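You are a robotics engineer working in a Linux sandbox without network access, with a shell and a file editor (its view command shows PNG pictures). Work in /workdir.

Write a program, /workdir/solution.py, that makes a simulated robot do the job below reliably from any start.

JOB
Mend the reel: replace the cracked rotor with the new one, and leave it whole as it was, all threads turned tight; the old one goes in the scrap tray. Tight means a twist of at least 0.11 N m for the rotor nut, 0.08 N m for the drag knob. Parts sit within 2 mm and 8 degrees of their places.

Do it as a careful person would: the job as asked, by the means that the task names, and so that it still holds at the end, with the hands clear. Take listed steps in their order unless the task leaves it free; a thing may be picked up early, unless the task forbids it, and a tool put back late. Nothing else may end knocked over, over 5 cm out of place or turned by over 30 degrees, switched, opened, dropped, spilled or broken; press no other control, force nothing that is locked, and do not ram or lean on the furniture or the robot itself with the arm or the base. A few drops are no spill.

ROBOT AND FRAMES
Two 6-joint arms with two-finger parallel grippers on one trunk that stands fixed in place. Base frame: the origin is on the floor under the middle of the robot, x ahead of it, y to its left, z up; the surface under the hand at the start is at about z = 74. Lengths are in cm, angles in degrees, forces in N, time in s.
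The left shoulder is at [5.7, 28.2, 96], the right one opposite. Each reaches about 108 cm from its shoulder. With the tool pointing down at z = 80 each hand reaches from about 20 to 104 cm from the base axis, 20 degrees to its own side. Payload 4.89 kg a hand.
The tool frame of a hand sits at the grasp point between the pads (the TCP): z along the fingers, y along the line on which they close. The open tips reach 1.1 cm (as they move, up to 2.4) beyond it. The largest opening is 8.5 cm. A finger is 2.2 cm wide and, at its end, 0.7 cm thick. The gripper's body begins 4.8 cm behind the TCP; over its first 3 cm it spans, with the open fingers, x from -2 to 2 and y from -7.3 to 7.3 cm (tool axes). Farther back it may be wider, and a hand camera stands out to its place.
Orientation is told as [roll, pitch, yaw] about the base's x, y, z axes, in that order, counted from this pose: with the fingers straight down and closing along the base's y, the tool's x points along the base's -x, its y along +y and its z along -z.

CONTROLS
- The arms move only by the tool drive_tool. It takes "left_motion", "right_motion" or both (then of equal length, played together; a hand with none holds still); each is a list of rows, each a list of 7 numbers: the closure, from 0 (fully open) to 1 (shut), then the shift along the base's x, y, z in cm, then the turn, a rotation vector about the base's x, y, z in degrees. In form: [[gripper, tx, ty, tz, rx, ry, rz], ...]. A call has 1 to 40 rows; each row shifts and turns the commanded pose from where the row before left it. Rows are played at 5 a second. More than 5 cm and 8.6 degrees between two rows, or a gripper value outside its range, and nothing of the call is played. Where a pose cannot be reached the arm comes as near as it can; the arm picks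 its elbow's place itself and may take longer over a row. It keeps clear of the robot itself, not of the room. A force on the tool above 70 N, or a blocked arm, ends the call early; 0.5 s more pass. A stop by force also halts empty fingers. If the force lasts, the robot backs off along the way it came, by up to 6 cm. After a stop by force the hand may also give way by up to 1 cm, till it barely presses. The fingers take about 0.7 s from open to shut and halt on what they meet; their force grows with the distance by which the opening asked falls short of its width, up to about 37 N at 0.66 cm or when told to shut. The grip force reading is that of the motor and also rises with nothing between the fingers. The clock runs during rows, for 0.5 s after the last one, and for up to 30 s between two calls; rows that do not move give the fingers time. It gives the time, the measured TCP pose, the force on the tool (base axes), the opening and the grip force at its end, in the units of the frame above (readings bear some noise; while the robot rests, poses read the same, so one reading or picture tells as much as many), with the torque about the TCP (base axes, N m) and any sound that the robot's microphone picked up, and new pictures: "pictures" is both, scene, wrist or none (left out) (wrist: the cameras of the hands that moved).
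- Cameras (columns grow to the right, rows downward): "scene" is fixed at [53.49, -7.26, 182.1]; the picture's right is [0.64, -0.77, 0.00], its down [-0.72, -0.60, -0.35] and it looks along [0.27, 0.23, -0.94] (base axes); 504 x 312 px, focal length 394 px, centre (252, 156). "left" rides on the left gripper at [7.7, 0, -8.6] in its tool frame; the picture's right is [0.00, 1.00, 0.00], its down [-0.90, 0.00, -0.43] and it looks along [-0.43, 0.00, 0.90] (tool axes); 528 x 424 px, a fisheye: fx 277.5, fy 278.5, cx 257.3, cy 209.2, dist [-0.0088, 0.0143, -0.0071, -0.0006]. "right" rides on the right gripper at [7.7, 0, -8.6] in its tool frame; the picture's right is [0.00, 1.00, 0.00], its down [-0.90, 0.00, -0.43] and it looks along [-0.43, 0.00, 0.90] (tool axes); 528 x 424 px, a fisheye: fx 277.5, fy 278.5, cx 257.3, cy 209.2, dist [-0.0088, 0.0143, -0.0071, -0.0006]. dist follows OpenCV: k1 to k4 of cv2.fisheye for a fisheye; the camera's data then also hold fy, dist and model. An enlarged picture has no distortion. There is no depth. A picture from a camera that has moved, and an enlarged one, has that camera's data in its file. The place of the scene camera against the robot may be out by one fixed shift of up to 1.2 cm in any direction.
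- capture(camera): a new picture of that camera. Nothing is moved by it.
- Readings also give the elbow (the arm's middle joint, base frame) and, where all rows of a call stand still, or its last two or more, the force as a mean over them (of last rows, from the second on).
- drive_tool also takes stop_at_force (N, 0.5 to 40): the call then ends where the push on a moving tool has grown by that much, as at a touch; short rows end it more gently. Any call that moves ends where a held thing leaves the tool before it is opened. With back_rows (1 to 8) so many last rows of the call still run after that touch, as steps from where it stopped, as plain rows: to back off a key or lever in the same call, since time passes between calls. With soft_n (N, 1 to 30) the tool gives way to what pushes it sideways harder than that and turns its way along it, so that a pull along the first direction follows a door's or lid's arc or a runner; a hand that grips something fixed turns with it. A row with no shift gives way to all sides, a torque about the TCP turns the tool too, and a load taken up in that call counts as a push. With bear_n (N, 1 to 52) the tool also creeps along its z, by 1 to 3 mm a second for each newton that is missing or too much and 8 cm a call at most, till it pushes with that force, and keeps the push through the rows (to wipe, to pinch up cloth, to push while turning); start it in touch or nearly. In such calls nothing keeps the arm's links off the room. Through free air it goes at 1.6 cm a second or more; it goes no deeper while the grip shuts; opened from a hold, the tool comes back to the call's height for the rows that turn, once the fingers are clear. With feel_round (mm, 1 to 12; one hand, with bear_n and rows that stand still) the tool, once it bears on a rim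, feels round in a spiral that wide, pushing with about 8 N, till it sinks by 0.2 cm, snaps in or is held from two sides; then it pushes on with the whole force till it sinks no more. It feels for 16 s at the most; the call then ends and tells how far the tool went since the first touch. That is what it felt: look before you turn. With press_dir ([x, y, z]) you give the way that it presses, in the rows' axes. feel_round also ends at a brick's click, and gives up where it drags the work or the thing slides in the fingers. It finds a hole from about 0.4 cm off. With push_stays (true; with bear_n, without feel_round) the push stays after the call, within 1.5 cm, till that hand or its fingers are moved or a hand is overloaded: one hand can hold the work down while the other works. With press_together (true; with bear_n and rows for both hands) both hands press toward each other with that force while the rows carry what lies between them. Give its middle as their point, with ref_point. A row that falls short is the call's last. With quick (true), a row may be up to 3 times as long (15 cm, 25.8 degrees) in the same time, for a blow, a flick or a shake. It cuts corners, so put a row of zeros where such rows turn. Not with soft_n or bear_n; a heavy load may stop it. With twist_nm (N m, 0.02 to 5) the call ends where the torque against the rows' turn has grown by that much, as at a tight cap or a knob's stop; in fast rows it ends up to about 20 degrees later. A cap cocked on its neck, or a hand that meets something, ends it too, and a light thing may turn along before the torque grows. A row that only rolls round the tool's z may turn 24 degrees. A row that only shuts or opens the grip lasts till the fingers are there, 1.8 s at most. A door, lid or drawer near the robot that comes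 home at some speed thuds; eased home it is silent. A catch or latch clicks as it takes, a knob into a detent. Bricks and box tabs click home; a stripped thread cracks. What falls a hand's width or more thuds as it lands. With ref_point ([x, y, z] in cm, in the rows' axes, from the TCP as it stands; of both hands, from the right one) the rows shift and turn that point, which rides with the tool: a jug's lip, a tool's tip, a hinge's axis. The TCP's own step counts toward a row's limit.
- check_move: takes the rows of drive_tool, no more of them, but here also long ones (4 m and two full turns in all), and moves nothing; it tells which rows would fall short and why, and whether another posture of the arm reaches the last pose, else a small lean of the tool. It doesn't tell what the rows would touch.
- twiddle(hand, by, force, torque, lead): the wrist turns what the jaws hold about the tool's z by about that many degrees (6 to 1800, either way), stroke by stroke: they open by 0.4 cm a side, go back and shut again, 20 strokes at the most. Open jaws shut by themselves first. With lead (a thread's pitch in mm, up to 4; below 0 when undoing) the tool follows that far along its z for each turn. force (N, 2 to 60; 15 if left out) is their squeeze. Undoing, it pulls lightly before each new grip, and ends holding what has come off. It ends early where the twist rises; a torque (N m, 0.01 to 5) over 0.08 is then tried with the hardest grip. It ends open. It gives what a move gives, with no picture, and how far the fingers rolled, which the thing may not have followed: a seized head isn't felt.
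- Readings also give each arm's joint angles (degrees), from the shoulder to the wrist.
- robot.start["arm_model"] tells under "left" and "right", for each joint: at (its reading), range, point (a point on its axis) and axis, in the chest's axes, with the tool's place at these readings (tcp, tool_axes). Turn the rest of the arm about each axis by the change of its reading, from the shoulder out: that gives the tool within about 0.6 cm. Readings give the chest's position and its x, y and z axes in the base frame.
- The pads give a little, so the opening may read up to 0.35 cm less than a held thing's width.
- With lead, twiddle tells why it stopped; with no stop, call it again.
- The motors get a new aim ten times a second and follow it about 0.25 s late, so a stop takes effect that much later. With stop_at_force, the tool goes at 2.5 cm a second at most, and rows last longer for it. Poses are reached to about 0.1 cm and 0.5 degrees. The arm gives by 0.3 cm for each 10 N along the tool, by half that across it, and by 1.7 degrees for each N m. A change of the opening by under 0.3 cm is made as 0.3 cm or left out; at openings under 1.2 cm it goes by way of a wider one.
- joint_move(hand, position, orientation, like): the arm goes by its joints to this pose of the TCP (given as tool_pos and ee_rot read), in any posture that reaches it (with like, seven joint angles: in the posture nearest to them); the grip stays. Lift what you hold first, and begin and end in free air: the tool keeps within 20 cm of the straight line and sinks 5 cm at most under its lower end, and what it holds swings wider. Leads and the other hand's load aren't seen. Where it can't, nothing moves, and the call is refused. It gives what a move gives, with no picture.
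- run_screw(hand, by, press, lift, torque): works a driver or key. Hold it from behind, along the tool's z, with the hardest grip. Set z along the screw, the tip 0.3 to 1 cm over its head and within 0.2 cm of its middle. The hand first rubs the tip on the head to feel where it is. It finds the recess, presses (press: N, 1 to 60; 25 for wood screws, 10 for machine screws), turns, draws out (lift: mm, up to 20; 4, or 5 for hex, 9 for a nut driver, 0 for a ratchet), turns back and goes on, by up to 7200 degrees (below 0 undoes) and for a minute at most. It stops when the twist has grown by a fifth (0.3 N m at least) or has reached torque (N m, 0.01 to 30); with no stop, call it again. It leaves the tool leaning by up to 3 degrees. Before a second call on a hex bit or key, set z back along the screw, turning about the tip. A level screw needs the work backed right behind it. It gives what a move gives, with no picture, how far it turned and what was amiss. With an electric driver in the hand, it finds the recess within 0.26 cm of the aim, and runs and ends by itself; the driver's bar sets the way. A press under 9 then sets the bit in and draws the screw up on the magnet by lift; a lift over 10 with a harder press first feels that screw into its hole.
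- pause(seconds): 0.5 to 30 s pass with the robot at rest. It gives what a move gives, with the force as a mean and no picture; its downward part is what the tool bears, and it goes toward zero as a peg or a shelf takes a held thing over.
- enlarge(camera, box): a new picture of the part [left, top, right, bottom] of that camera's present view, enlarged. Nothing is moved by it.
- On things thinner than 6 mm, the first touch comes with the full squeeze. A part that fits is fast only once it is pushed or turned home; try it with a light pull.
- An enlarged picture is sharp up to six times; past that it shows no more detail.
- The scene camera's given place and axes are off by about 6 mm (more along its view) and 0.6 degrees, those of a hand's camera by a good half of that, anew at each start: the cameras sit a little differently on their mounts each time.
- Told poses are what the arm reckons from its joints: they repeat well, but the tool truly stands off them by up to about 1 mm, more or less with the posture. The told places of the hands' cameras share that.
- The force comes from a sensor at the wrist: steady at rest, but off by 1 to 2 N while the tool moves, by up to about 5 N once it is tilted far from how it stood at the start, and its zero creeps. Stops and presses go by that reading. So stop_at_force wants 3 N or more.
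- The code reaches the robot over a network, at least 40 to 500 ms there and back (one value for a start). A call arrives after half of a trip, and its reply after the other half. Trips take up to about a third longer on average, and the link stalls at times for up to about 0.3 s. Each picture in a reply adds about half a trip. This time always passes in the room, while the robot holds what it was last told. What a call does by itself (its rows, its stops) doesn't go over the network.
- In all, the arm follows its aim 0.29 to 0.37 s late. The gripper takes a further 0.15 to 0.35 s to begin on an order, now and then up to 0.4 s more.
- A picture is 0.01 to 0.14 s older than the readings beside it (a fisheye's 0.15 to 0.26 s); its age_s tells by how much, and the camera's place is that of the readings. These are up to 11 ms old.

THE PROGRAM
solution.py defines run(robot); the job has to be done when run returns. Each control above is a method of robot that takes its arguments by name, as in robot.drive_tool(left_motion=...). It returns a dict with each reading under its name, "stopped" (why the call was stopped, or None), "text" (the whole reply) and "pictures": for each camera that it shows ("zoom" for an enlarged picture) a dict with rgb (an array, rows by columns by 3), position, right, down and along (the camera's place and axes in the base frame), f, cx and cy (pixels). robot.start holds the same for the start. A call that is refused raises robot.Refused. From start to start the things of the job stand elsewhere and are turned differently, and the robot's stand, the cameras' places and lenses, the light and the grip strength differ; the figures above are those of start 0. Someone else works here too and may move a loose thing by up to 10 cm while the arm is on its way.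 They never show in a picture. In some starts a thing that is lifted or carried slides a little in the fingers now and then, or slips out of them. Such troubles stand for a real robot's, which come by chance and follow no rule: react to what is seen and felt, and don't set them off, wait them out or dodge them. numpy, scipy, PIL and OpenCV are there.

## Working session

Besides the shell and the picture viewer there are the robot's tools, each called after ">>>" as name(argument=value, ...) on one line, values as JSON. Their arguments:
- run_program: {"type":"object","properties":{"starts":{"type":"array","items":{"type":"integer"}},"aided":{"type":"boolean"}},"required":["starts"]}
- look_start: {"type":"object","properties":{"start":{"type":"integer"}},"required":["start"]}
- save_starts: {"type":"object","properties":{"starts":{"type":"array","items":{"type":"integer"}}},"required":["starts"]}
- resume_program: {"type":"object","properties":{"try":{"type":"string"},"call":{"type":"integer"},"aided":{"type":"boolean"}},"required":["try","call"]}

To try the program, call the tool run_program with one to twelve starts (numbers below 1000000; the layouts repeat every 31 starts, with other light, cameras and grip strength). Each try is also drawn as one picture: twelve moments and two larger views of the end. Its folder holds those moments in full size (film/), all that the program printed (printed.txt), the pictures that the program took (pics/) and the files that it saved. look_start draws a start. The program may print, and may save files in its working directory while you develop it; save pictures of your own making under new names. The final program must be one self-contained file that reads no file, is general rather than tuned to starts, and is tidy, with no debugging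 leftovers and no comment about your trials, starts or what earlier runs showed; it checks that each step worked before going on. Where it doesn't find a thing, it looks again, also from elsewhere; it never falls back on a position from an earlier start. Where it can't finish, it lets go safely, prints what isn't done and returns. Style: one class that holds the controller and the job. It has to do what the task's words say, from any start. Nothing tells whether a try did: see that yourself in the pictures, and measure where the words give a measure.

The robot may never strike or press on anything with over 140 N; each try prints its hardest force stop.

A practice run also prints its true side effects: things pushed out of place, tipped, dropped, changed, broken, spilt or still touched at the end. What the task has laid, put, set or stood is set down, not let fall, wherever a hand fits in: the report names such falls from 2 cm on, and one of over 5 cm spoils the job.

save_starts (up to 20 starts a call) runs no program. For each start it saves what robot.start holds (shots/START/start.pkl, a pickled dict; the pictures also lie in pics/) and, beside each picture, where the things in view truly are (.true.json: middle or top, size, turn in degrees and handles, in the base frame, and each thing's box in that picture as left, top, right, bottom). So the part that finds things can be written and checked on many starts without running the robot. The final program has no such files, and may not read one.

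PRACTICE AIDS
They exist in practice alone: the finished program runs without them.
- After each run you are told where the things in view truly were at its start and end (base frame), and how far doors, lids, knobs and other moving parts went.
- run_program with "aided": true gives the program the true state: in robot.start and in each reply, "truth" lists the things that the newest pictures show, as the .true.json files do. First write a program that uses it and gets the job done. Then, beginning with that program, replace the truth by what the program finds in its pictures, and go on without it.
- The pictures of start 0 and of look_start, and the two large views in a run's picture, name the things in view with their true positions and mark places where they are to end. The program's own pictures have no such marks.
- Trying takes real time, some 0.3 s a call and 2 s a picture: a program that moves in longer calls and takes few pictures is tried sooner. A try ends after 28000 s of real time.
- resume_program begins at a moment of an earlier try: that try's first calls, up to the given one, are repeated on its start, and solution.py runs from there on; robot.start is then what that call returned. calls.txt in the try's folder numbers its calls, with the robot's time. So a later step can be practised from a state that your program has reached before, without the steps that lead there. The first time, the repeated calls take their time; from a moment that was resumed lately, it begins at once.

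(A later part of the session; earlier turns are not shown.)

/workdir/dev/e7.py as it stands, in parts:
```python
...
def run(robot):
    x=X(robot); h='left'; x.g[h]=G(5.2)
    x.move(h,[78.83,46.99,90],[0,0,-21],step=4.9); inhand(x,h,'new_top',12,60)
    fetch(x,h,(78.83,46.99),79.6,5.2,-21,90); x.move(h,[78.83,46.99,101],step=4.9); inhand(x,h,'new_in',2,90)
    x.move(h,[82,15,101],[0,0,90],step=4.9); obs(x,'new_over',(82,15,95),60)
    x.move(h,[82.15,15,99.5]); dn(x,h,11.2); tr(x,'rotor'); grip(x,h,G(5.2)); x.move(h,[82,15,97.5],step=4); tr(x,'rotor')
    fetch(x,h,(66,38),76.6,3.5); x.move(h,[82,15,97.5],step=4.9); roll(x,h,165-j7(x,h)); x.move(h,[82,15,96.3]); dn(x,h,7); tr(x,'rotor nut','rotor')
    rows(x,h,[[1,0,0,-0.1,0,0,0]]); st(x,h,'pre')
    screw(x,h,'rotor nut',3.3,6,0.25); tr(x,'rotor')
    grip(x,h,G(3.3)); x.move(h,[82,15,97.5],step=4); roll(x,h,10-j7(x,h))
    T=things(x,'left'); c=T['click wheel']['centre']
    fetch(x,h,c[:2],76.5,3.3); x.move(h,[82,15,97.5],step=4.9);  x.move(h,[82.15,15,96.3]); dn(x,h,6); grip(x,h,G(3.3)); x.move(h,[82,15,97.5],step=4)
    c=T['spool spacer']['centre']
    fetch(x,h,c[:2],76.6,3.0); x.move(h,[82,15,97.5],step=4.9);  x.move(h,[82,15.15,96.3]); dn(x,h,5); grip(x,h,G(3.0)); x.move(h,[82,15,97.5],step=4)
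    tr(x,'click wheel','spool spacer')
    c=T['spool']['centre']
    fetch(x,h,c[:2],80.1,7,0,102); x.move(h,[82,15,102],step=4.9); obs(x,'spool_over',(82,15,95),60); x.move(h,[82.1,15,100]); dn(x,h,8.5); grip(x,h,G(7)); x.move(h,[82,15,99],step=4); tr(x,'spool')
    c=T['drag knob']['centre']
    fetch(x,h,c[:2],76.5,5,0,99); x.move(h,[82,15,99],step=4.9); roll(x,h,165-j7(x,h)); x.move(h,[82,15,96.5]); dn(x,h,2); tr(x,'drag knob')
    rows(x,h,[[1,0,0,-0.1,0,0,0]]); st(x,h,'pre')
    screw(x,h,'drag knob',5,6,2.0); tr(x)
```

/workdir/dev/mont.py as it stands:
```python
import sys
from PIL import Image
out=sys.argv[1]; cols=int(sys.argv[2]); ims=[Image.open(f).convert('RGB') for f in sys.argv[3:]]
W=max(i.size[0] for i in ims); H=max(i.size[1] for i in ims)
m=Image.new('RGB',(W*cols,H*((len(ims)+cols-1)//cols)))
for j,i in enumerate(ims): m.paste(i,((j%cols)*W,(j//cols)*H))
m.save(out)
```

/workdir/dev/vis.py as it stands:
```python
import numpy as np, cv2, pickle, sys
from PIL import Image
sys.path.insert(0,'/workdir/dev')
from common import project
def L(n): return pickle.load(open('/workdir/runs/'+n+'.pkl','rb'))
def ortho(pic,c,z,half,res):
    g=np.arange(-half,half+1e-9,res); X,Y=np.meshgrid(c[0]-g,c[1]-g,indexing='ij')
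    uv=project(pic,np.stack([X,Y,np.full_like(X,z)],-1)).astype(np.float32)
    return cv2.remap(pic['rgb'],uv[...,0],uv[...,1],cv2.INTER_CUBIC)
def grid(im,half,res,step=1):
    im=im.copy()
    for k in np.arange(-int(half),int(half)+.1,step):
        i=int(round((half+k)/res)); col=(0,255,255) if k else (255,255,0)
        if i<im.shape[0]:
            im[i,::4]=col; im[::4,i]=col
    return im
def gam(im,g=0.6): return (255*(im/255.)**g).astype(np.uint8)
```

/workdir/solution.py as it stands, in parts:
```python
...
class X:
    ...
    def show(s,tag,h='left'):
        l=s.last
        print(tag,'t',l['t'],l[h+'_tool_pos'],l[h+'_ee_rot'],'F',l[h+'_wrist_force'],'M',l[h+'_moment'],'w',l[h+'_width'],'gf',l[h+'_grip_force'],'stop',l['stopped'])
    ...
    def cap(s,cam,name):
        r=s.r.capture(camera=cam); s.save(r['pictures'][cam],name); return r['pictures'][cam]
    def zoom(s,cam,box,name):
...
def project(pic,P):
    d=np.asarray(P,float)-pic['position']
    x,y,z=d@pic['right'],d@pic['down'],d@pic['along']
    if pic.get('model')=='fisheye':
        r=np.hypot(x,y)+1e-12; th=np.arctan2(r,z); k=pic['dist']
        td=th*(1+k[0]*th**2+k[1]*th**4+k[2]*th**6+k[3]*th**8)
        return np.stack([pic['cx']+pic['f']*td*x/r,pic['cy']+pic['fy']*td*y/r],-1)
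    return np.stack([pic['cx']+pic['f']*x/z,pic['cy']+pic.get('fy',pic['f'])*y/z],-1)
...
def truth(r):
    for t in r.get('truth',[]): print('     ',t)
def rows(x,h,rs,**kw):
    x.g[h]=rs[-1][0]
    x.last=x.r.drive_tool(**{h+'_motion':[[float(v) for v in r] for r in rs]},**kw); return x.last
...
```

View /workdir/dev/m.png

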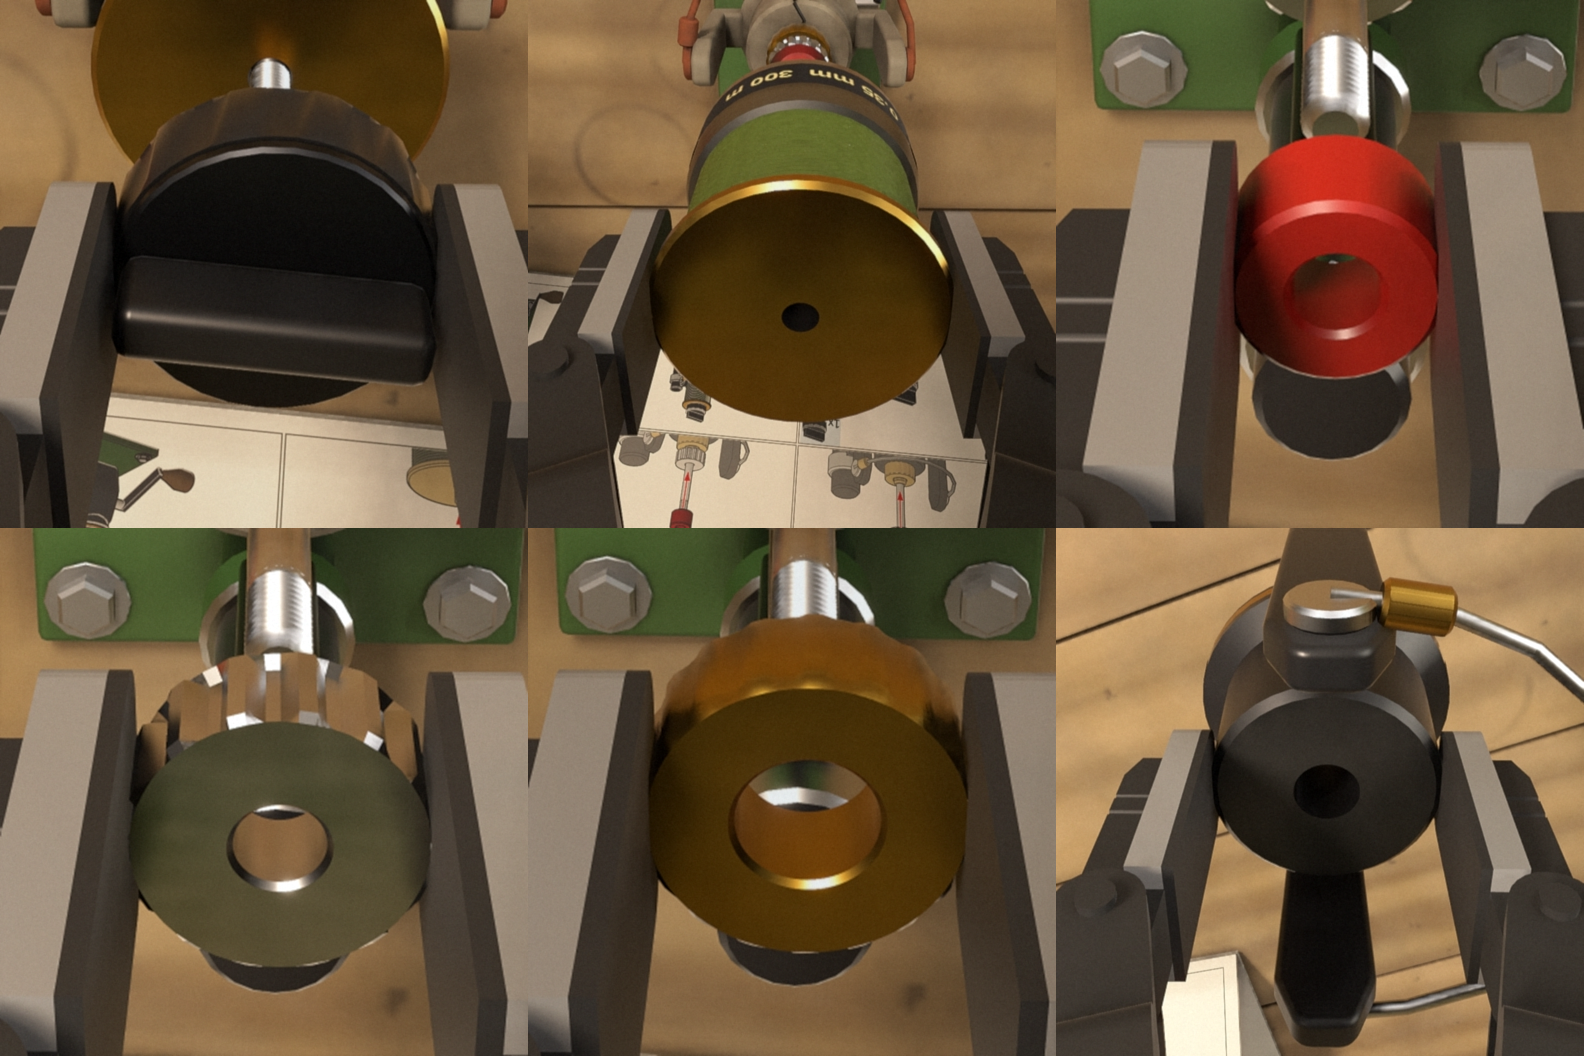

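```bash
cd /workdir; ls runs/003_start1 runs/002_start1; python3 dev/mont.py dev/m.png 3 runs/010_start0/survey_left.png runs/010_start4/survey_left.png runs/010_start3/survey_right.png runs/003_start1/c_z.png runs/003_start1/d_z.png runs/003_start1/e_z.png; cat runs/009_start1/printed.txt | cut -c1-220 | head -70
```

```text
runs/002_start1:
pics

runs/003_start1:
a.pkl
a.png
a_z.pkl
a_z.png
b.pkl
b.png
b_z0.pkl
b_z0.png
b_z1.pkl
b_z1.png
b_z2.pkl
b_z2.png
b_z3.pkl
b_z3.png
c.pkl
c.png
c_z.pkl
c_z.png
c_z2.pkl
c_z2.png
c_z3.pkl
c_z3.png
calls.txt
d.pkl
d.png
d_z.pkl
d_z.png
e.pkl
e.png
e_z.pkl
e_z.png
film
film.png
pics
printed.txt
solution.py
move t 284.7 [78.83, 47.04, 90.06] [-0.3, 0.0, -21.1] F [0.0, 0.5, 0.4] M [-0.06, -0.02, 0.01] w 5.21 gf 0.0 stop None
move t 286.1 [78.81, 46.91, 90.0] [0.4, -0.1, -21.0] F [0.0, 0.2, 0.7] M [-0.05, -0.01, 0.0] w 5.21 gf 0.1 stop None
move t 287.6 [78.85, 47.04, 79.64] [0.3, -0.1, -21.0] F [-0.1, 0.0, 0.5] M [-0.02, -0.02, 0.01] w 5.21 gf 0.0 stop None
got 289.6 [78.85, 47.05, 79.62] -21.0 F [-0.1, 0.2, 0.4] Mz 0.02 w 4.2  
move t 290.9 [78.8, 46.92, 89.96] [0.3, -0.1, -21.0] F [-0.2, 0.3, -1.1] M [-0.07, -0.04, -0.01] w 4.2 gf 34.2 stop None
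move t 292.2 [78.81, 47.05, 101.02] [0.3, -0.1, -21.0] F [-0.5, -0.2, -0.7] M [0.01, -0.09, -0.01] w 4.2 gf 34.4 stop None
move t 296.2 [82.04, 14.93, 100.98] [0.0, 0.0, 89.9] F [0.1, 0.2, -0.9] M [-0.05, 0.02, 0.0] w 4.2 gf 34.4 stop None
move t 297.6 [82.15, 15.07, 99.54] [0.0, 0.1, 89.9] F [0.1, 0.4, -0.2] M [-0.07, -0.02, 0.01] w 4.2 gf 35.0 stop None
dn 301.5 [82.14, 15.05, 92.53] 89.9 F [-0.5, -0.2, -0.3] Mz -0.01 w 4.2 stopped in row 17 (left hand): the force on the tool changed 
      rotor [80.8, 15.0, 90.0] [9.0, 8.0, 6.2] -90.0 0 [86.9, 93.2]
move t 304.1 [81.97, 15.01, 97.52] [0.0, 0.1, 89.9] F [0.1, -0.5, 0.2] M [0.06, 0.03, 0.0] w 5.21 gf 0.0 stop None
      rotor [80.7, 15.0, 86.3] [9.0, 8.0, 6.2] -91.0 0 [83.2, 89.4]
move t 307.3 [66.06, 38.05, 97.49] [0.1, -0.3, 0.2] F [-0.1, 0.2, 0.0] M [-0.04, -0.01, -0.01] w 3.53 gf 0.0 stop None
move t 309.0 [66.0, 37.97, 76.57] [0.2, -0.1, 0.3] F [0.1, 0.1, 0.0] M [-0.03, 0.0, 0.02] w 3.53 gf 0.0 stop None
got 310.5 [65.99, 37.97, 76.57] 0.3 F [0.0, 0.0, 0.5] Mz 0.03 w 2.39  
move t 312.0 [66.0, 37.98, 94.48] [0.2, -0.2, 0.3] F [-0.1, -0.1, -0.2] M [0.0, -0.02, -0.02] w 0.0 gf 27.4 stop stopped in row 5 (left hand): the held thing left the tool; the commanded pose is now the measured one
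move t 313.9 [81.95, 14.93, 97.45] [0.3, 0.0, 0.3] F [0.1, 0.0, -0.1] M [-0.05, 0.03, 0.02] w 0.0 gf 27.1 stop None
move t 316.9 [81.99, 15.05, 96.27] [0.3, -0.1, 154.8] F [-0.1, 0.1, 0.2] M [-0.04, -0.02, 0.02] w 0.0 gf 27.3 stop None
dn 318.2 [81.95, 15.04, 95.8] 154.8 F [-0.5, -0.1, 1.2] Mz 0.02 w 0.0 stopped in row 3 (left hand): the force on the tool changed  
      rotor [80.7, 15.0, 86.3] [9.0, 8.0, 6.2] -91.0 0 [83.2, 89.4]
      rotor nut [65.1, 37.9, 74.5] [2.5, 2.5, 1.0] -102.0 0 [74.0, 75.0]
pre 319.2 [81.95, 15.04, 95.8] 154.8 F [-0.2, 0.1, 2.8] Mz 0.02 w 0.0  
turn 323.1 [81.93, 15.06, 95.8] -175.2 F [-0.2, 1.4, 5.0] Mz 0.01 w 0.0  
      rotor nut [65.1, 37.9, 74.5] [2.5, 2.5, 1.0] -102.0 0 [74.0, 75.0]
pull 324.5 [81.94, 15.02, 95.8] -175.0 F [0.5, 0.4, 0.8] Mz 0.02 w 0.0  
turn 332.7 [81.95, 15.01, 95.51] 153.6 F [0.0, -0.9, 0.2] Mz -0.11 w 0.57 stopped in row 2 (left hand): the torque grew by the amount  
      rotor nut [65.1, 37.9, 74.5] [2.5, 2.5, 1.0] -102.0 0 [74.0, 75.0]
step 333.7 [81.96, 15.0, 95.51] 151.3 F [0.4, -0.4, 0.1] Mz 0.14 w 0.57  
step 334.6 [81.96, 15.01, 95.51] 147.3 F [-0.1, 0.2, 0.3] Mz 0.13 w 0.57  
step 335.6 [81.96, 15.02, 95.51] 143.1 F [0.0, 0.4, 0.4] Mz 0.1 w 0.57  
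step 336.5 [81.96, 15.02, 95.53] 139.0 F [-0.5, 0.4, 0.9] Mz 0.02 w 0.53  
step 337.4 [81.96, 15.03, 95.55] 135.1 F [0.5, 0.1, 0.6] Mz 0.11 w 0.53  
step 338.3 [81.98, 15.04, 95.58] 131.3 F [0.3, 0.5, 0.7] Mz 0.08 w 0.53  
step 339.2 [81.96, 15.04, 95.81] 126.8 F [-1.5, 0.3, 6.4] Mz 0.01 w 0.0  
step 340.6 [81.96, 15.05, 95.81] 123.1 F [-0.3, 0.3, 1.3] Mz 0.01 w 0.0 stopped in row 1 (left hand): the held thing left the tool;  
step 341.5 [81.96, 15.04, 95.81] 118.9 F [-0.4, 0.1, 0.3] Mz 0.01 w 0.0  
step 342.4 [81.96, 15.04, 95.81] 115.0 F [-0.1, 0.0, -0.1] Mz -0.01 w 0.0  
step 343.3 [81.96, 15.04, 95.81] 111.2 F [-0.1, -0.2, 0.0] Mz 0.0 w 0.0  
step 344.3 [81.96, 15.04, 95.81] 107.2 F [-0.4, -0.6, 0.1] Mz 0.01 w 0.0  
step 345.2 [81.96, 15.03, 95.81] 103.0 F [0.1, -0.1, 0.3] Mz 0.01 w 0.0  
step 346.1 [81.96, 15.03, 95.81] 99.2 F [-0.1, -0.1, -0.1] Mz 0.0 w 0.0  
step 347.0 [81.97, 15.03, 95.81] 95.0 F [-0.2, 0.2, 0.3] Mz 0.0 w 0.0  
step 347.9 [81.97, 15.03, 95.81] 91.2 F [0.1, 0.6, 0.0] Mz 0.01 w 0.0  
step 349.1 [81.97, 15.03, 95.81] 87.1 F [-0.3, 0.2, 0.1] Mz -0.01 w 0.0  
step 350.0 [81.97, 15.02, 95.81] 82.9 F [0.0, 0.1, 0.2] Mz 0.02 w 0.0  
step 350.9 [81.97, 15.02, 95.81] 79.1 F [-0.1, -0.3, 0.1] Mz 0.01 w 0.0  
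step 351.9 [81.97, 15.02, 95.81] 75.0 F [0.0, 0.1, -0.1] Mz 0.0 w 0.0  
step 352.8 [81.97, 15.02, 95.82] 71.0 F [-0.5, 0.3, 0.3] Mz -0.01 w 0.0  
step 353.7 [81.98, 15.03, 95.82] 67.2 F [-0.2, -0.2, 0.2] Mz 0.01 w 0.0  
step 354.6 [81.98, 15.02, 95.82] 62.9 F [-0.2, 0.0, 0.1] Mz 0.01 w 0.0  
step 355.5 [81.98, 15.03, 95.83] 59.0 F [-0.4, 0.1, 0.2] Mz 0.01 w 0.0  
step 356.4 [81.98, 15.03, 95.83] 55.2 F [0.1, 0.1, 0.0] Mz -0.01 w 0.0  
t: 356.4
left_tool_pos: [81.98, 15.03, 95.83]
left_ee_rot: [0.6, -0.1, 55.2]
left_wrist_force: [0.1, 0.1, 0.0]
left_moment: [-0.05, 0.02, -0.01]
left_width: 0.0
left_grip_force: 28.5
left_joint angles: [10.1, 46.6, 0.0, 50.8, 97.0, 90.4, 65.3]
left_elbow: [36.3, 35.9, 125.19]
right_tool_pos: [82.07, -3.36, 92.66]
right_ee_rot: [-4.6, -55.5, 95.1]
right_wrist_force: [1.3, 1.5, 1.6]
right_moment: [-0.33, 0.06, 0.17]
right_width: 8.53
right_grip_force: 0.1
right_joint angles: [3.9, 49.7, 0.0, 68.1, 124.2, 34.6, -85.4]
right_elbow: [38.29, -39.09, 123.49]
left joints allow a turn about the tool's z of: [240.0, -110.0]
```

View /workdir/dev/m.png

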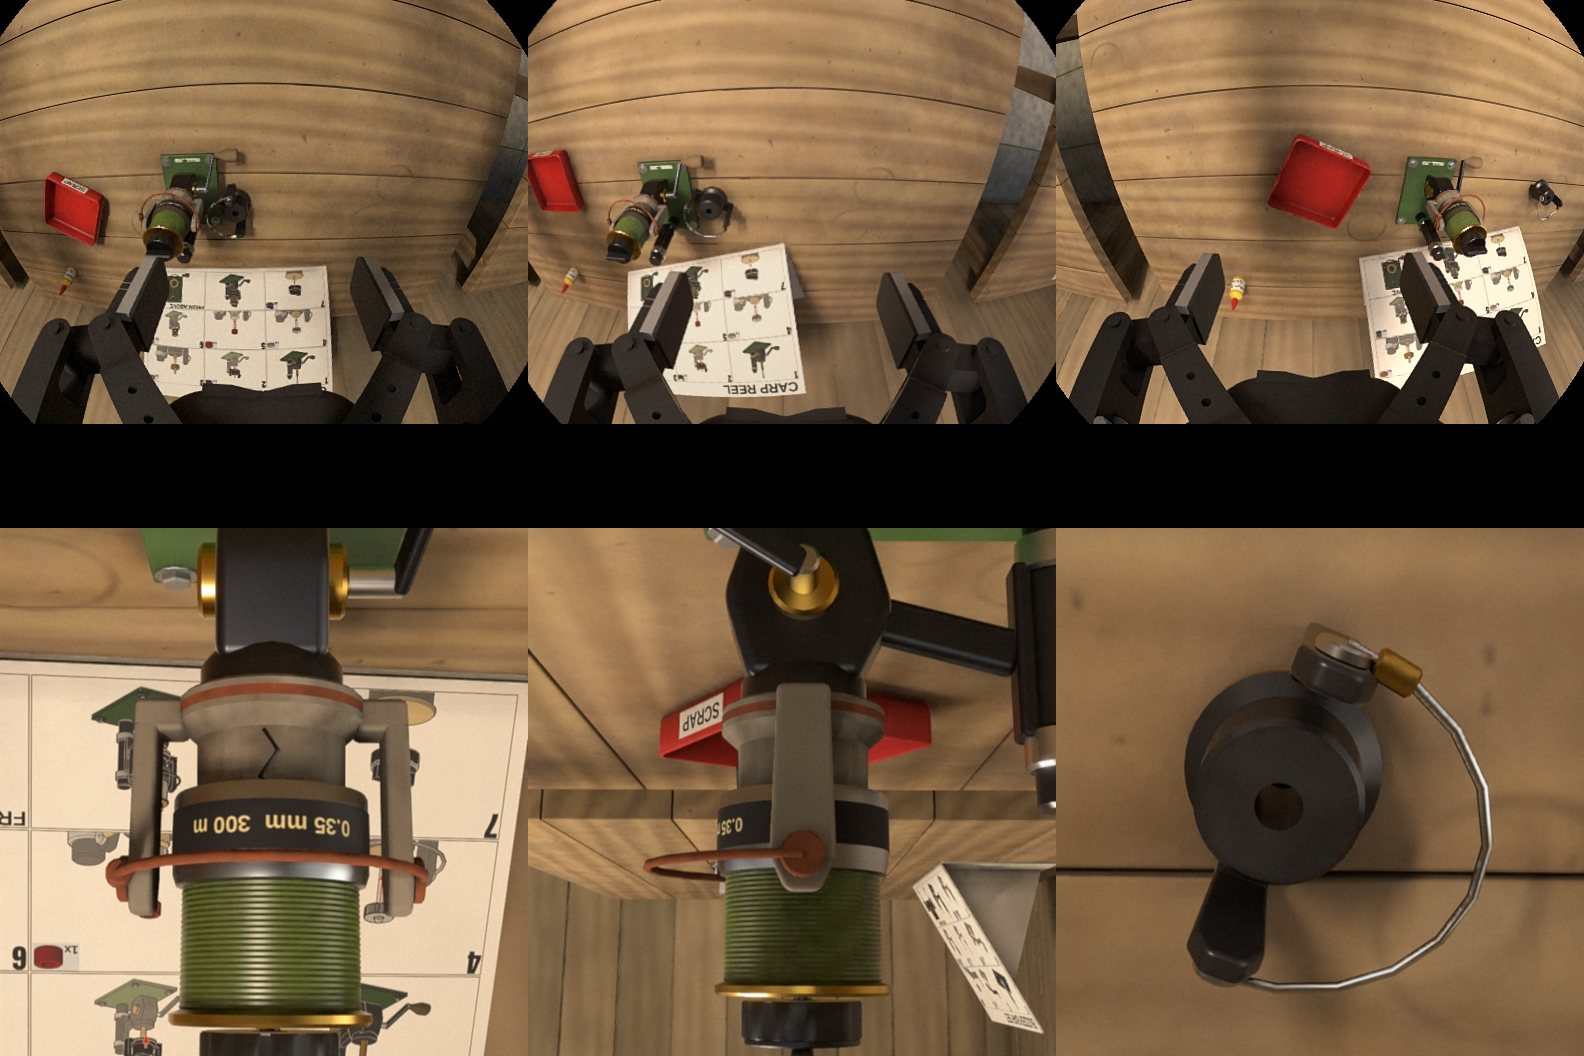

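```bash
cd /workdir; python3 - <<'E'
import json,glob,numpy as np
for s in range(20):
    T={}
    for f in glob.glob(f'shots/{s}/pics/*.true.json'):
        d=json.load(open(f)); d=d if isinstance(d,list) else d.get('things',d)
        for t in d: T[t['name']]=t
    if s==0: print(T['rotor'],T['scrap tray'],T.get('leaflet'),sep='\n')
    a=np.array(T['spool']['centre'][:2]); r=T['rotor']; b=np.radians(r['yaw']-90); c=np.array(r['centre'][:2])-1.3*np.array([np.cos(b),np.sin(b)])
    tr=np.array(T['scrap tray']['centre'][:2])
    d=lambda p:'L%.0f R%.0f'%(np.linalg.norm(p-[6,42]),np.linalg.norm(p-[6,-42]))
    print(s,'reel',a,d(a),'| rotor',c.round(1),d(c),'bail',(r['yaw']-90)%360,'gap %.1f'%np.linalg.norm(c-a),'| tray',tr,d(tr),T['scrap tray']['yaw'],'gap %.1f'%np.linalg.norm(tr-a),'| leaf',T.get('leaflet',{}).get('centre'),T.get('leaflet',{}).get('yaw'))
E
cut -c1-110 runs/010_start3/printed.txt | sed -n 6,48p
```

```text
move t 28.9 [82.01, -4.98, 98.94] [-0.1, -0.2, -0.2] F [-0.5, 0.2, -0.2] M [-0.01, -0.07, -0.02] w 5.0 gf 0.1 
move t 30.2 [81.97, -5.0, 95.07] [-0.1, -0.2, -0.2] F [-0.2, 0.3, 0.3] M [-0.05, -0.02, 0.01] w 5.0 gf 0.2 sto
grip t 31.6 [81.99, -5.0, 95.06] [-0.1, -0.2, -0.2] F [0.2, 0.2, 0.5] M [-0.03, 0.02, 0.02] w 3.81 gf 43.8 sto
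loosen 32.7 2.6 Mz -0.15  []
loosen 33.8 5.6 Mz -0.14  []
loosen 34.8 8.6 Mz -0.11  []
loosen 35.9 11.6 Mz -0.1  []
loosen 37.0 14.7 Mz -0.1  []
loosen 38.2 59.9 Mz -0.01  []
twist 41.2 20.2 Mz -0.07 stopped in row 12 (right hand): the torq []
tight 42.3 19.1 Mz 0.07  []
tight 43.4 16.9 Mz 0.08  []
tight 44.4 15.1 Mz 0.1  []
tight 45.5 13.0 Mz 0.1  []
tight 46.5 11.0 Mz 0.15  []
tight 47.6 9.1 Mz 0.14  []
tight 48.6 7.1 Mz 0.14  []
tight 49.7 4.9 Mz 0.16  []
tight 50.8 -0.4 Mz 0.56  []
tight 51.8 -6.3 Mz 0.52  []
tight 52.9 -12.5 Mz 0.35  []
tight 53.9 -17.5 Mz 0.97  []
tight 55.0 -23.6 Mz 0.89  []
tight 56.1 -30.0 Mz 0.69  []
tight 57.1 -36.3 Mz 0.51  []
tight 58.2 -42.8 Mz 0.38  []
tight 59.4 -47.5 Mz 0.98  []
tight 60.4 -53.9 Mz 0.87  []
tight 61.5 -60.0 Mz 0.7  []
tight 62.6 -66.6 Mz 0.49  []
tight 63.7 -72.4 Mz 0.37  []
tight 64.7 -77.4 Mz 0.97  []
      drag knob [82.0, -5.0, 93.7] [3.8, 3.8, 2.4] -90.0 0 [92.5, 94.9]
   >> right joints allow a turn about the tool's z of: [70.0, -270.0]
loosen 66.5 -19.4 Mz -0.02  []
      drag knob [82.0, -5.0, 93.7] [3.8, 3.8, 2.4] -32.0 0 [92.5, 94.9]Traceback (most recent call last):
  File "<stdin>", line 7, in <module>
KeyError: 'scrap tray'
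```

```bash
cd /workdir; ls shots/0/pics; cat shots/0/pics/*scene*.true.json | head -c 2500; echo; python3 - <<'E'
import json,glob,numpy as np
for s in range(20):
    T={}
    for f in glob.glob(f'shots/{s}/pics/*.true.json'):
        d=json.load(open(f)); d=d if isinstance(d,list) else d.get('things',d)
        for t in d: T[t['name']]=t
    d=lambda p:'L%.0f R%.0f'%(np.linalg.norm(p-[6,42]),np.linalg.norm(p-[6,-42]))
    try:
        a=np.array(T['spool']['centre'][:2]); r=T['rotor']; b=np.radians(r['yaw']-90); c=np.array(r['centre'][:2])-1.3*np.array([np.cos(b),np.sin(b)])
        k=[n for n in T if 'scrap' in n][0]
        tr=np.array(T[k]['centre'][:2])
        print(s,'reel',a,d(a),'| rotor',c.round(1),d(c),'bail',(r['yaw']-90)%360,'gap %.1f'%np.linalg.norm(c-a),'| tray',tr,d(tr),T[k]['yaw'],'gap %.1f'%np.linalg.norm(tr-a),'| leaf',T.get('leaflet',{}).get('centre'),T.get('leaflet',{}).get('yaw'))
    except Exception as e: print(s,list(T),e)
E
```

```text
000_left.json
000_left.png
000_left.true.json
000_right.json
000_right.png
000_right.true.json
000_scene.json
000_scene.png
000_scene.true.json
{"time_s": 0.0, "things": [{"name": "rotor", "centre": [88.2, 21.9, 77.1], "size": [9.0, 8.0, 6.2], "yaw": 13.0, "tilt": 0, "foot_top_z": [74.0, 80.2], "box": [240, 121, 266, 153]}, {"name": "spool", "centre": [82.0, 15.0, 89.2], "size": [5.5, 5.5, 6.2], "yaw": -90.0, "tilt": 0, "foot_top_z": [86.1, 92.3], "box": [247, 139, 269, 168]}, {"name": "drag knob", "centre": [82.0, 15.0, 93.7], "size": [3.8, 3.8, 2.4], "yaw": -90.0, "tilt": 0, "foot_top_z": [92.5, 94.9], "box": [250, 140, 266, 156]}, {"name": "cracked rotor", "centre": [80.7, 15.0, 86.3], "size": [9.0, 8.0, 6.2], "yaw": -90.0, "tilt": 0, "foot_top_z": [83.2, 89.4], "box": [240, 143, 272, 173]}, {"name": "scrap",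 "top": [89.0, -13.4, 74.4], "size": [13.4, 13.4], "yaw": -119.0}]}
0 ['rotor', 'spool', 'drag knob', 'cracked rotor', 'scrap'] 'centre'
1 ['rotor', 'spool', 'drag knob', 'cracked rotor', 'scrap'] 'centre'
2 ['rotor', 'spool', 'drag knob', 'cracked rotor', 'scrap'] 'centre'
3 ['rotor', 'spool', 'drag knob', 'cracked rotor', 'scrap'] 'centre'
4 ['rotor', 'spool', 'drag knob', 'cracked rotor', 'scrap'] 'centre'
5 ['rotor', 'spool', 'drag knob', 'cracked rotor', 'scrap', 'scrap tray'] 'centre'
6 ['rotor', 'spool', 'drag knob', 'cracked rotor', 'scrap'] 'centre'
7 ['rotor', 'spool', 'drag knob', 'cracked rotor', 'scrap', 'scrap tray'] 'centre'
8 ['rotor', 'spool', 'drag knob', 'cracked rotor', 'scrap'] 'centre'
9 ['rotor', 'spool', 'drag knob', 'cracked rotor', 'scrap'] 'centre'
10 ['rotor', 'spool', 'drag knob', 'cracked rotor', 'scrap'] 'centre'
11 ['rotor', 'spool', 'drag knob', 'cracked rotor', 'scrap'] 'centre'
12 ['rotor', 'spool', 'drag knob', 'cracked rotor', 'scrap'] 'centre'
13 ['rotor', 'spool', 'drag knob', 'cracked rotor', 'scrap'] 'centre'
14 ['rotor', 'spool', 'drag knob', 'cracked rotor', 'scrap'] 'centre'
15 ['rotor', 'spool', 'drag knob', 'cracked rotor', 'scrap'] 'centre'
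16 ['rotor', 'spool', 'drag knob', 'cracked rotor', 'scrap'] 'centre'
17 ['rotor', 'spool', 'drag knob', 'cracked rotor', 'scrap'] 'centre'
18 ['rotor', 'spool', 'drag knob', 'cracked rotor', 'scrap'] 'centre'
19 ['rotor', 'spool', 'drag knob', 'cracked rotor', 'scrap'] 'centre'
```

```bash
cd /workdir; cat > dev/lay.py <<'E'
import json,glob,numpy as np
def lay(s):
    T={}
    for f in glob.glob(f'/workdir/shots/{s}/pics/*.true.json'):
        for t in json.load(open(f))['things']: T[t['name']]=t
    a=np.array(T['spool']['centre'][:2]); r=T['rotor']; b=np.radians(r['yaw']-90); c=np.array(r['centre'][:2])-1.3*np.array([np.cos(b),np.sin(b)])
    return a,c,(r['yaw']-90)%360,np.array(T['scrap']['top'][:2]),T['scrap']['yaw'],T
if __name__=='__main__':
  d=lambda p:'L%.0f R%.0f'%(np.linalg.norm(p-[6,42]),np.linalg.norm(p-[6,-42]))
  for s in range(20):
    a,c,b,tr,ty,T=lay(s)
    print(s,'reel',a,d(a),'| rotor',c.round(1),d(c),'bail',b,'gap %.1f'%np.linalg.norm(c-a),'| tray',tr,d(tr),ty,'gap %.1f'%np.linalg.norm(tr-a),'| leaf',T.get('leaflet',{}).get('centre'),T.get('leaflet',{}).get('yaw'))
E
python3 dev/lay.py
```

```text
0 reel [82. 15.] L81 R95 | rotor [87.9 23.2] L84 R105 bail 283.0 gap 10.1 | tray [ 89.  -13.4] L100 R88 -119.0 gap 29.2 | leaf None None
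1 reel [82. 15.] L81 R95 | rotor [78.8 47. ] L73 R115 bail 69.0 gap 32.1 | tray [ 81.2 -18.8] L97 R79 -123.0 gap 33.8 | leaf None None
2 reel [82.  5.] L85 R89 | rotor [89. 20.] L86 R104 bail 138.0 gap 16.6 | tray [ 75.1 -15.5] L90 R74 -104.0 gap 21.6 | leaf None None
3 reel [82. -5.] L89 R85 | rotor [83.8 26.6] L79 R104 bail 352.0 gap 31.6 | tray [ 83.1 -25.9] L103 R79 -114.0 gap 20.9 | leaf None None
4 reel [82.  5.] L85 R89 | rotor [86.2 13.9] L85 R98 bail 333.0 gap 9.9 | tray [ 80.5 -24.3] L100 R77 -92.0 gap 29.3 | leaf None None
5 reel [82. -5.] L89 R85 | rotor [86.7 31.6] L81 R109 bail 246.0 gap 36.9 | tray [ 64.  -24.7] L88 R61 -114.0 gap 26.7 | leaf None None
6 reel [82.  5.] L85 R89 | rotor [72.6 30.8] L68 R99 bail 241.0 gap 27.5 | tray [ 85.  -21.1] L101 R82 -77.0 gap 26.3 | leaf None None
7 reel [82. -5.] L89 R85 | rotor [77.8 13.9] L77 R91 bail 251.0 gap 19.4 | tray [ 66.4 -26.7] L91 R62 -56.0 gap 26.7 | leaf None None
8 reel [87. 15.] L85 R99 | rotor [70.9 25. ] L67 R93 bail 107.0 gap 18.9 | tray [80.3 -4.6] L88 R83 -53.0 gap 20.7 | leaf None None
9 reel [82. 10.] L82 R92 | rotor [70.2 35.9] L65 R101 bail 235.0 gap 28.4 | tray [ 75.1 -18. ] L92 R73 -103.0 gap 28.8 | leaf None None
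10 reel [82.  5.] L85 R89 | rotor [63.4 22. ] L61 R86 bail 349.0 gap 25.2 | tray [ 76.5 -26.3] L98 R72 -110.0 gap 31.8 | leaf None None
11 reel [82.  5.] L85 R89 | rotor [76.4 40.8] L70 R109 bail 60.0 gap 36.2 | tray [ 83.5 -27.9] L104 R79 -123.0 gap 32.9 | leaf None None
12 reel [82.  5.] L85 R89 | rotor [70.1  0.4] L76 R77 bail 20.0 gap 12.8 | tray [ 73.  -21.4] L92 R70 -125.0 gap 27.9 | leaf None None
13 reel [82. 15.] L81 R95 | rotor [79.7 27.4] L75 R101 bail 262.0 gap 12.6 | tray [ 85.4 -18.1] L100 R83 -87.0 gap 33.3 | leaf None None
14 reel [82. -5.] L89 R85 | rotor [81.5 16.1] L80 R95 bail 122.0 gap 21.1 | tray [ 75.1 -35.7] L104 R69 -76.0 gap 31.5 | leaf None None
15 reel [82.  5.] L85 R89 | rotor [82.  33.6] L76 R107 bail 224.0 gap 28.6 | tray [ 72.2 -15.8] L88 R71 -123.0 gap 23.0 | leaf None None
16 reel [82.  5.] L85 R89 | rotor [77.9 23.2] L74 R97 bail 183.0 gap 18.6 | tray [ 85.4 -24.1] L103 R81 -71.0 gap 29.3 | leaf None None
17 reel [82.  5.] L85 R89 | rotor [77.8 30.6] L73 R102 bail 128.0 gap 25.9 | tray [ 73.3 -25.1] L95 R69 -76.0 gap 31.3 | leaf None None
18 reel [82. 10.] L82 R92 | rotor [87.2 22. ] L84 R103 bail 188.0 gap 13.1 | tray [ 75.  -14.8] L89 R74 -87.0 gap 25.8 | leaf None None
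19 reel [82.  5.] L85 R89 | rotor [85.3 19. ] L83 R100 bail 172.0 gap 14.4 | tray [ 71.8 -18.3] L89 R70 -117.0 gap 25.4 | leaf None None
```

```bash
cd /workdir; cat > dev/reel.py <<'E'
"""Replaces the cracked rotor of a fishing reel that stands upright in a jig.

The drag knob, spool, spacer, click wheel and rotor nut come off and are laid
aside, the cracked rotor goes in the scrap tray, and the reel is built up again
on the new rotor. Things are found by their rims in the hand cameras' pictures.
Lengths are in cm, angles in degrees, forces in N and torques in N m.
"""
from types import SimpleNamespace

import cv2
import numpy as np
from scipy.optimize import least_squares
from scipy.spatial.transform import Rotation

# The parts. seat: height of the foot over the table when on the reel; radius: of all that belongs
# to the part; width: where it is gripped; grip: height of the TCP over the foot; opening: of the
# fingers round it; mouth: height of the bore's lower end; torque: to which its thread is turned;
# rims: radius, height and half the arc that a camera sees of each round edge.
ROTOR = dict(seat=9.2, height=6.25, radius=5.3, width=4.2, grip=5.6, opening=5.4, mouth=0.0, torque=0.0,
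             rims=((2.1, 3.85, 180), (1.96, 4.0, 180), (0.58, 4.0, 180)))
PARTS = {
    "drag knob": dict(seat=18.5, height=2.4, radius=1.9, width=3.8, grip=2.4, opening=5.0, mouth=0.0,
                      torque=0.2, colour="black", rims=((1.78, 1.4, 180), (1.9, 1.2, 70), (1.9, 0.03, 70))),
    "spool": dict(seat=12.1, height=6.25, radius=2.8, width=5.45, grip=6.1, opening=7.0, mouth=4.4,
                  torque=0.0, colour="gold",
                  rims=((2.75, 6.17, 180), (2.68, 6.25, 180), (0.34, 6.25, 180), (2.75, 6.0, 70))),
    "spool spacer": dict(seat=15.45, height=1.02, radius=0.8, width=1.6, grip=2.62, opening=3.0, mouth=0.0,
                         torque=0.0, colour="red",
                         rims=((0.8, 0.96, 180), (0.74, 1.02, 180), (0.41, 1.02, 180), (0.35, 0.96, 180),
                               (0.8, 0.05, 70))),
    "click wheel": dict(seat=14.5, height=0.95, radius=1.2, width=2.3, grip=2.52, opening=3.5, mouth=0.0,
                        torque=0.0, colour="steel", rims=((1.13, 0.95, 180), (0.41, 0.95, 180), (0.35, 0.89, 180))),
    "rotor nut": dict(seat=13.2, height=1.0, radius=1.25, width=2.4, grip=2.55, opening=3.4, mouth=0.0,
                      torque=0.25, colour="gold", rims=((1.2, 1.0, 180), (0.6, 1.0, 180), (0.54, 0.94, 180))),
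    "cracked rotor": dict(ROTOR, colour="grey"),
    "new rotor": dict(ROTOR, colour="black"),
}
# The spool with the knob on it, by which the whole reel is found.
REEL_TOP = dict(name="reel", radius=2.8, height=8.8, colour="gold",
                rims=((2.75, 6.17, 180), (2.68, 6.25, 180), (2.75, 6.0, 70), (1.78, 7.8, 180), (1.9, 6.43, 70)))
# The jig as upright cylinders: place toward the bail and to its left, radius, height.
JIG = ((0, 0, 0.5, 19.4), (0, 0, 3.2, 9.2), (-5, 0, 1.5, 8.2), (-8.9, 0, 1.4, 12.6),
       (0, -4, 1.2, 7), (3, -5, 1.2, 5.5), (5, -7.6, 2.4, 4))
# The hand as balls: place toward the camera and along the closing line, height over the TCP, radius.
HAND = ((0, 3.2, -0.5, 1.2), (0, -3.2, -0.5, 1.2), (0, 4.2, 3, 1.6), (0, -4.2, 3, 1.6), (0, 4.6, 6, 2),
        (0, -4.6, 6, 2), (0, 0, 9, 4.2), (0, 0, 14, 4.5), (4.5, 0, 10, 2.5), (7.7, 0, 8.6, 2.8))

TABLE = 74.0            # rough height of the table; measured by touch before the work
SHAFT_TIP = 19.4        # over the table
THREAD_LENGTH = 0.6
LEAD = 0.1 / 360        # of both threads, for each degree
TRAY_SIDE, TRAY_FLOOR = 14.0, 0.4
FULL_OPENING = 8.5
FINGERTIP = 2.35        # how far the shut fingers reach beyond the TCP
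WRIST_LIMIT = 165.0
GOOD_MATCH = 0.33
TRIES = 8

SIDES = {"left": 1, "right": -1}
PARKING = (48, 46, 36)                                          # x, y to the hand's side, height
LOOKOUTS = ((68, 25, 36, -15), (64, 2, 34, -15), (58, 38, 30, -10), (52, 10, 30, 0))    # the same and pitch
CELL = 0.25
GRID = np.stack(np.meshgrid(np.arange(38, 100, CELL), np.arange(-58, 58, CELL), indexing="ij"), -1)
UP = np.array([0.0, 0.0, 1.0])


class ReelRepair:
    """Drives the robot, one hand at a time, through the whole repair."""

    def __init__(self, robot):
        self.robot = robot
        self.state = robot.start
        self.parts = [SimpleNamespace(name=name, place=None, heading=0.0, home=0.0, on_reel=False, **shape)
                      for name, shape in PARTS.items()]
        *self.stack, self.old_rotor, self.new_rotor = self.parts
        self.table = TABLE
        self.axis = self.tray = self.worker = self.held = None
        self.bare = np.zeros(GRID.shape[:2], bool)
        self.rows = []
        self.aim, self.opening, self.camera, self.camera_error = {}, {}, {}, {}
        for self.hand in SIDES:
            self.aim[self.hand] = self.pose()
            self.opening[self.hand] = FULL_OPENING
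            self.camera[self.hand] = self.carried(robot.start["pictures"][self.hand], *self.tool_frame(inverse=True))

    # ---- Geometry ----

    @staticmethod
    def rotation(angles):
        return Rotation.from_euler("xyz", angles, degrees=True)

    @staticmethod
    def wrapped(angle):
        return (angle + 180) % 360 - 180

    @staticmethod
    def distance(points, point):
        """Distance as seen from above."""
        return np.linalg.norm(np.asarray(points)[..., :2] - np.asarray(point)[..., :2], axis=-1)

    @staticmethod
    def carried(picture, shift, turn):
        """The picture with its camera turned and shifted."""
        axes = {key: turn @ picture[key] for key in ("right", "down", "along")}
        return dict(picture, position=shift + turn @ picture["position"], **axes)

    @staticmethod
    def project(picture, points):
        """Columns and rows at which the points show."""
        rays = points - picture["position"]
        x, y, z = rays @ picture["right"], rays @ picture["down"], rays @ picture["along"]
        if picture.get("model") == "fisheye":
            radius = np.hypot(x, y) + 1e-9
            angle = np.arctan2(radius, z)
            scale = angle * np.polyval([*picture["dist"][::-1], 1], angle ** 2) / radius
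        else:
            scale = 1 / z
        return np.stack([picture["cx"] + picture["f"] * scale * x,
                         picture["cy"] + picture.get("fy", picture["f"]) * scale * y], -1)

    # ---- Readings ----

    def read(self, name):
        return np.array(self.state[f"{self.hand}_{name}"], float)

    def wrist(self):
        """Angle of the last joint, counted anticlockwise from above."""
        return SIDES[self.hand] * self.read("joint angles")[6]

    def pose(self):
        """Position, roll, pitch and yaw of the tool; the yaw runs on with the wrist."""
        roll, pitch, yaw = self.read("ee_rot")
        return np.array([*self.read("tool_pos"), roll, pitch, self.wrist() + self.wrapped(yaw - self.wrist())])

    def tool_frame(self, inverse=False):
        pose = self.pose()
        axes = self.rotation(pose[3:]).as_matrix() @ np.diag([-1.0, 1.0, -1.0])
        return (-axes.T @ pose[:3], axes.T) if inverse else (pose[:3], axes)

    def grips(self, part):
        return abs(self.read("width") - part.width) < 0.4

    def spare_reach(self, hand, xy, z):
        """How much farther the hand could reach at this height with its fingers down."""
        shoulder = np.add(self.robot.start["chest position"], self.robot.start["arm_model"][hand]["point"][0])
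        return 88.4 - 0.225 * (z - shoulder[2]) - self.distance(xy, shoulder)

    # ---- Motion ----

    def plan(self, xy=None, z=None, yaw=None, pitch=0.0, opening=None, step=4.5, turn=8.0):
        """Queues the rows of a straight move; one with a new xy also sets the tool's lean."""
        start = self.aim[self.hand]
        goal = start.copy()
        if xy is not None:
            goal[:2], goal[3:5] = xy[:2], (0.0, pitch)
        goal[2] = start[2] if z is None else z
        goal[5] = start[5] if yaw is None else yaw
        if opening is not None:
            self.opening[self.hand] = opening
        closure = 1 - self.opening[self.hand] / FULL_OPENING
        change = goal - start
        count = int(max(np.linalg.norm(change[:3]) / step, np.linalg.norm(change[3:]) / turn)) + 1
        attitudes = self.rotation(np.linspace(start[3:], goal[3:], count + 1))
        for rotation_vector in (attitudes[1:] * attitudes[:-1].inv()).as_rotvec(degrees=True):
            self.rows.append(np.r_[closure, change[:3] / count, rotation_vector].round(5).tolist())
        self.aim[self.hand] = goal

    def plan_roll(self, angle, lead=0.0, turn=23.8):
        aim = self.aim[self.hand]
        self.plan(z=aim[2] + lead * angle, yaw=aim[5] + angle, turn=turn)

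    def play(self, rest=0, **options):
        """Plays the queued rows and then some still ones; False if that ended early."""
        for _ in range(rest):
            self.plan()
        rows, self.rows = self.rows, []
        for first in range(0, len(rows), 40):
            self.state = self.robot.drive_tool(**{f"{self.hand}_motion": rows[first:first + 40]}, **options)
            if self.state["stopped"]:
                self.aim[self.hand] = self.pose()
                return False
        return True

    def move(self, rest=0, **goal):
        self.plan(**goal)
        return self.play(rest)

    def feel(self, z, force=4.0):
        """Goes straight up or down with care; True if the hand met something on the way."""
        self.plan(z=z, step=0.5)
        return not self.play(stop_at_force=force)

    def hover(self, xy, z):
        """Comes to rest with the measured TCP right over xy."""
        if not self.move(xy=xy, z=z + 0.3, step=3.0):
            return False
        return self.move(xy=self.aim[self.hand][:2] + xy[:2] - self.pose()[:2], z=z, rest=1)

    def cruise_height(self, xy):
        """The TCP's height for a free passage: over the loose parts, and over the reel when near it."""
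        hang = self.held.grip if self.held else FINGERTIP
        high = self.table + max(SHAFT_TIP + 0.8 + hang, 24.0)
        low = self.table + (8.0 + hang if self.held else 16.0)
        return high if self.axis is None else np.interp(self.distance(xy, self.axis), (14, 24), (high, low))

    def travel(self, xy, yaw=0.0, z=0.0, pitch=0.0, opening=None):
        """Rises and crosses over to xy, ending at z or at the cruise height, whichever is higher."""
        height = self.cruise_height(self.aim[self.hand])
        if self.aim[self.hand][2] < height - 0.2 and not self.move(z=height):
            return False
        start = self.aim[self.hand]
        goal = np.array([xy[0], xy[1], max(z, self.cruise_height(xy)), 0.0, pitch, yaw])
        count = int(max(np.linalg.norm(goal[:3] - start[:3]) / 3.5, abs(yaw - start[5]) / 7.5)) + 1
        for pose in np.linspace(start, goal, count + 1)[1:]:
            self.plan(pose[:2], max(pose[2], self.cruise_height(pose)), pose[5], pose[4], opening)
        return self.play(rest=1)

    def park(self):
        x, y, height = PARKING
        self.travel((x, SIDES[self.hand] * y), z=self.table + height)

    def use(self, hand):
        """Changes hands; the idle one gets out of the way."""
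        if hand != self.hand:
            self.park()
            self.hand = hand

    # ---- Pictures ----

    def corrected(self, picture):
        """The picture with the measured error of the camera's mount taken out."""
        error = self.camera_error.get(self.hand, np.zeros(6))
        axes = self.tool_frame()[1]
        turn = Rotation.from_rotvec(axes @ error[3:], degrees=True).as_matrix()
        return self.carried(picture, picture["position"] + axes @ error[:3] - turn @ picture["position"], turn)

    def close_up(self, point, radius):
        """An enlarged picture of what lies within the radius of the point."""
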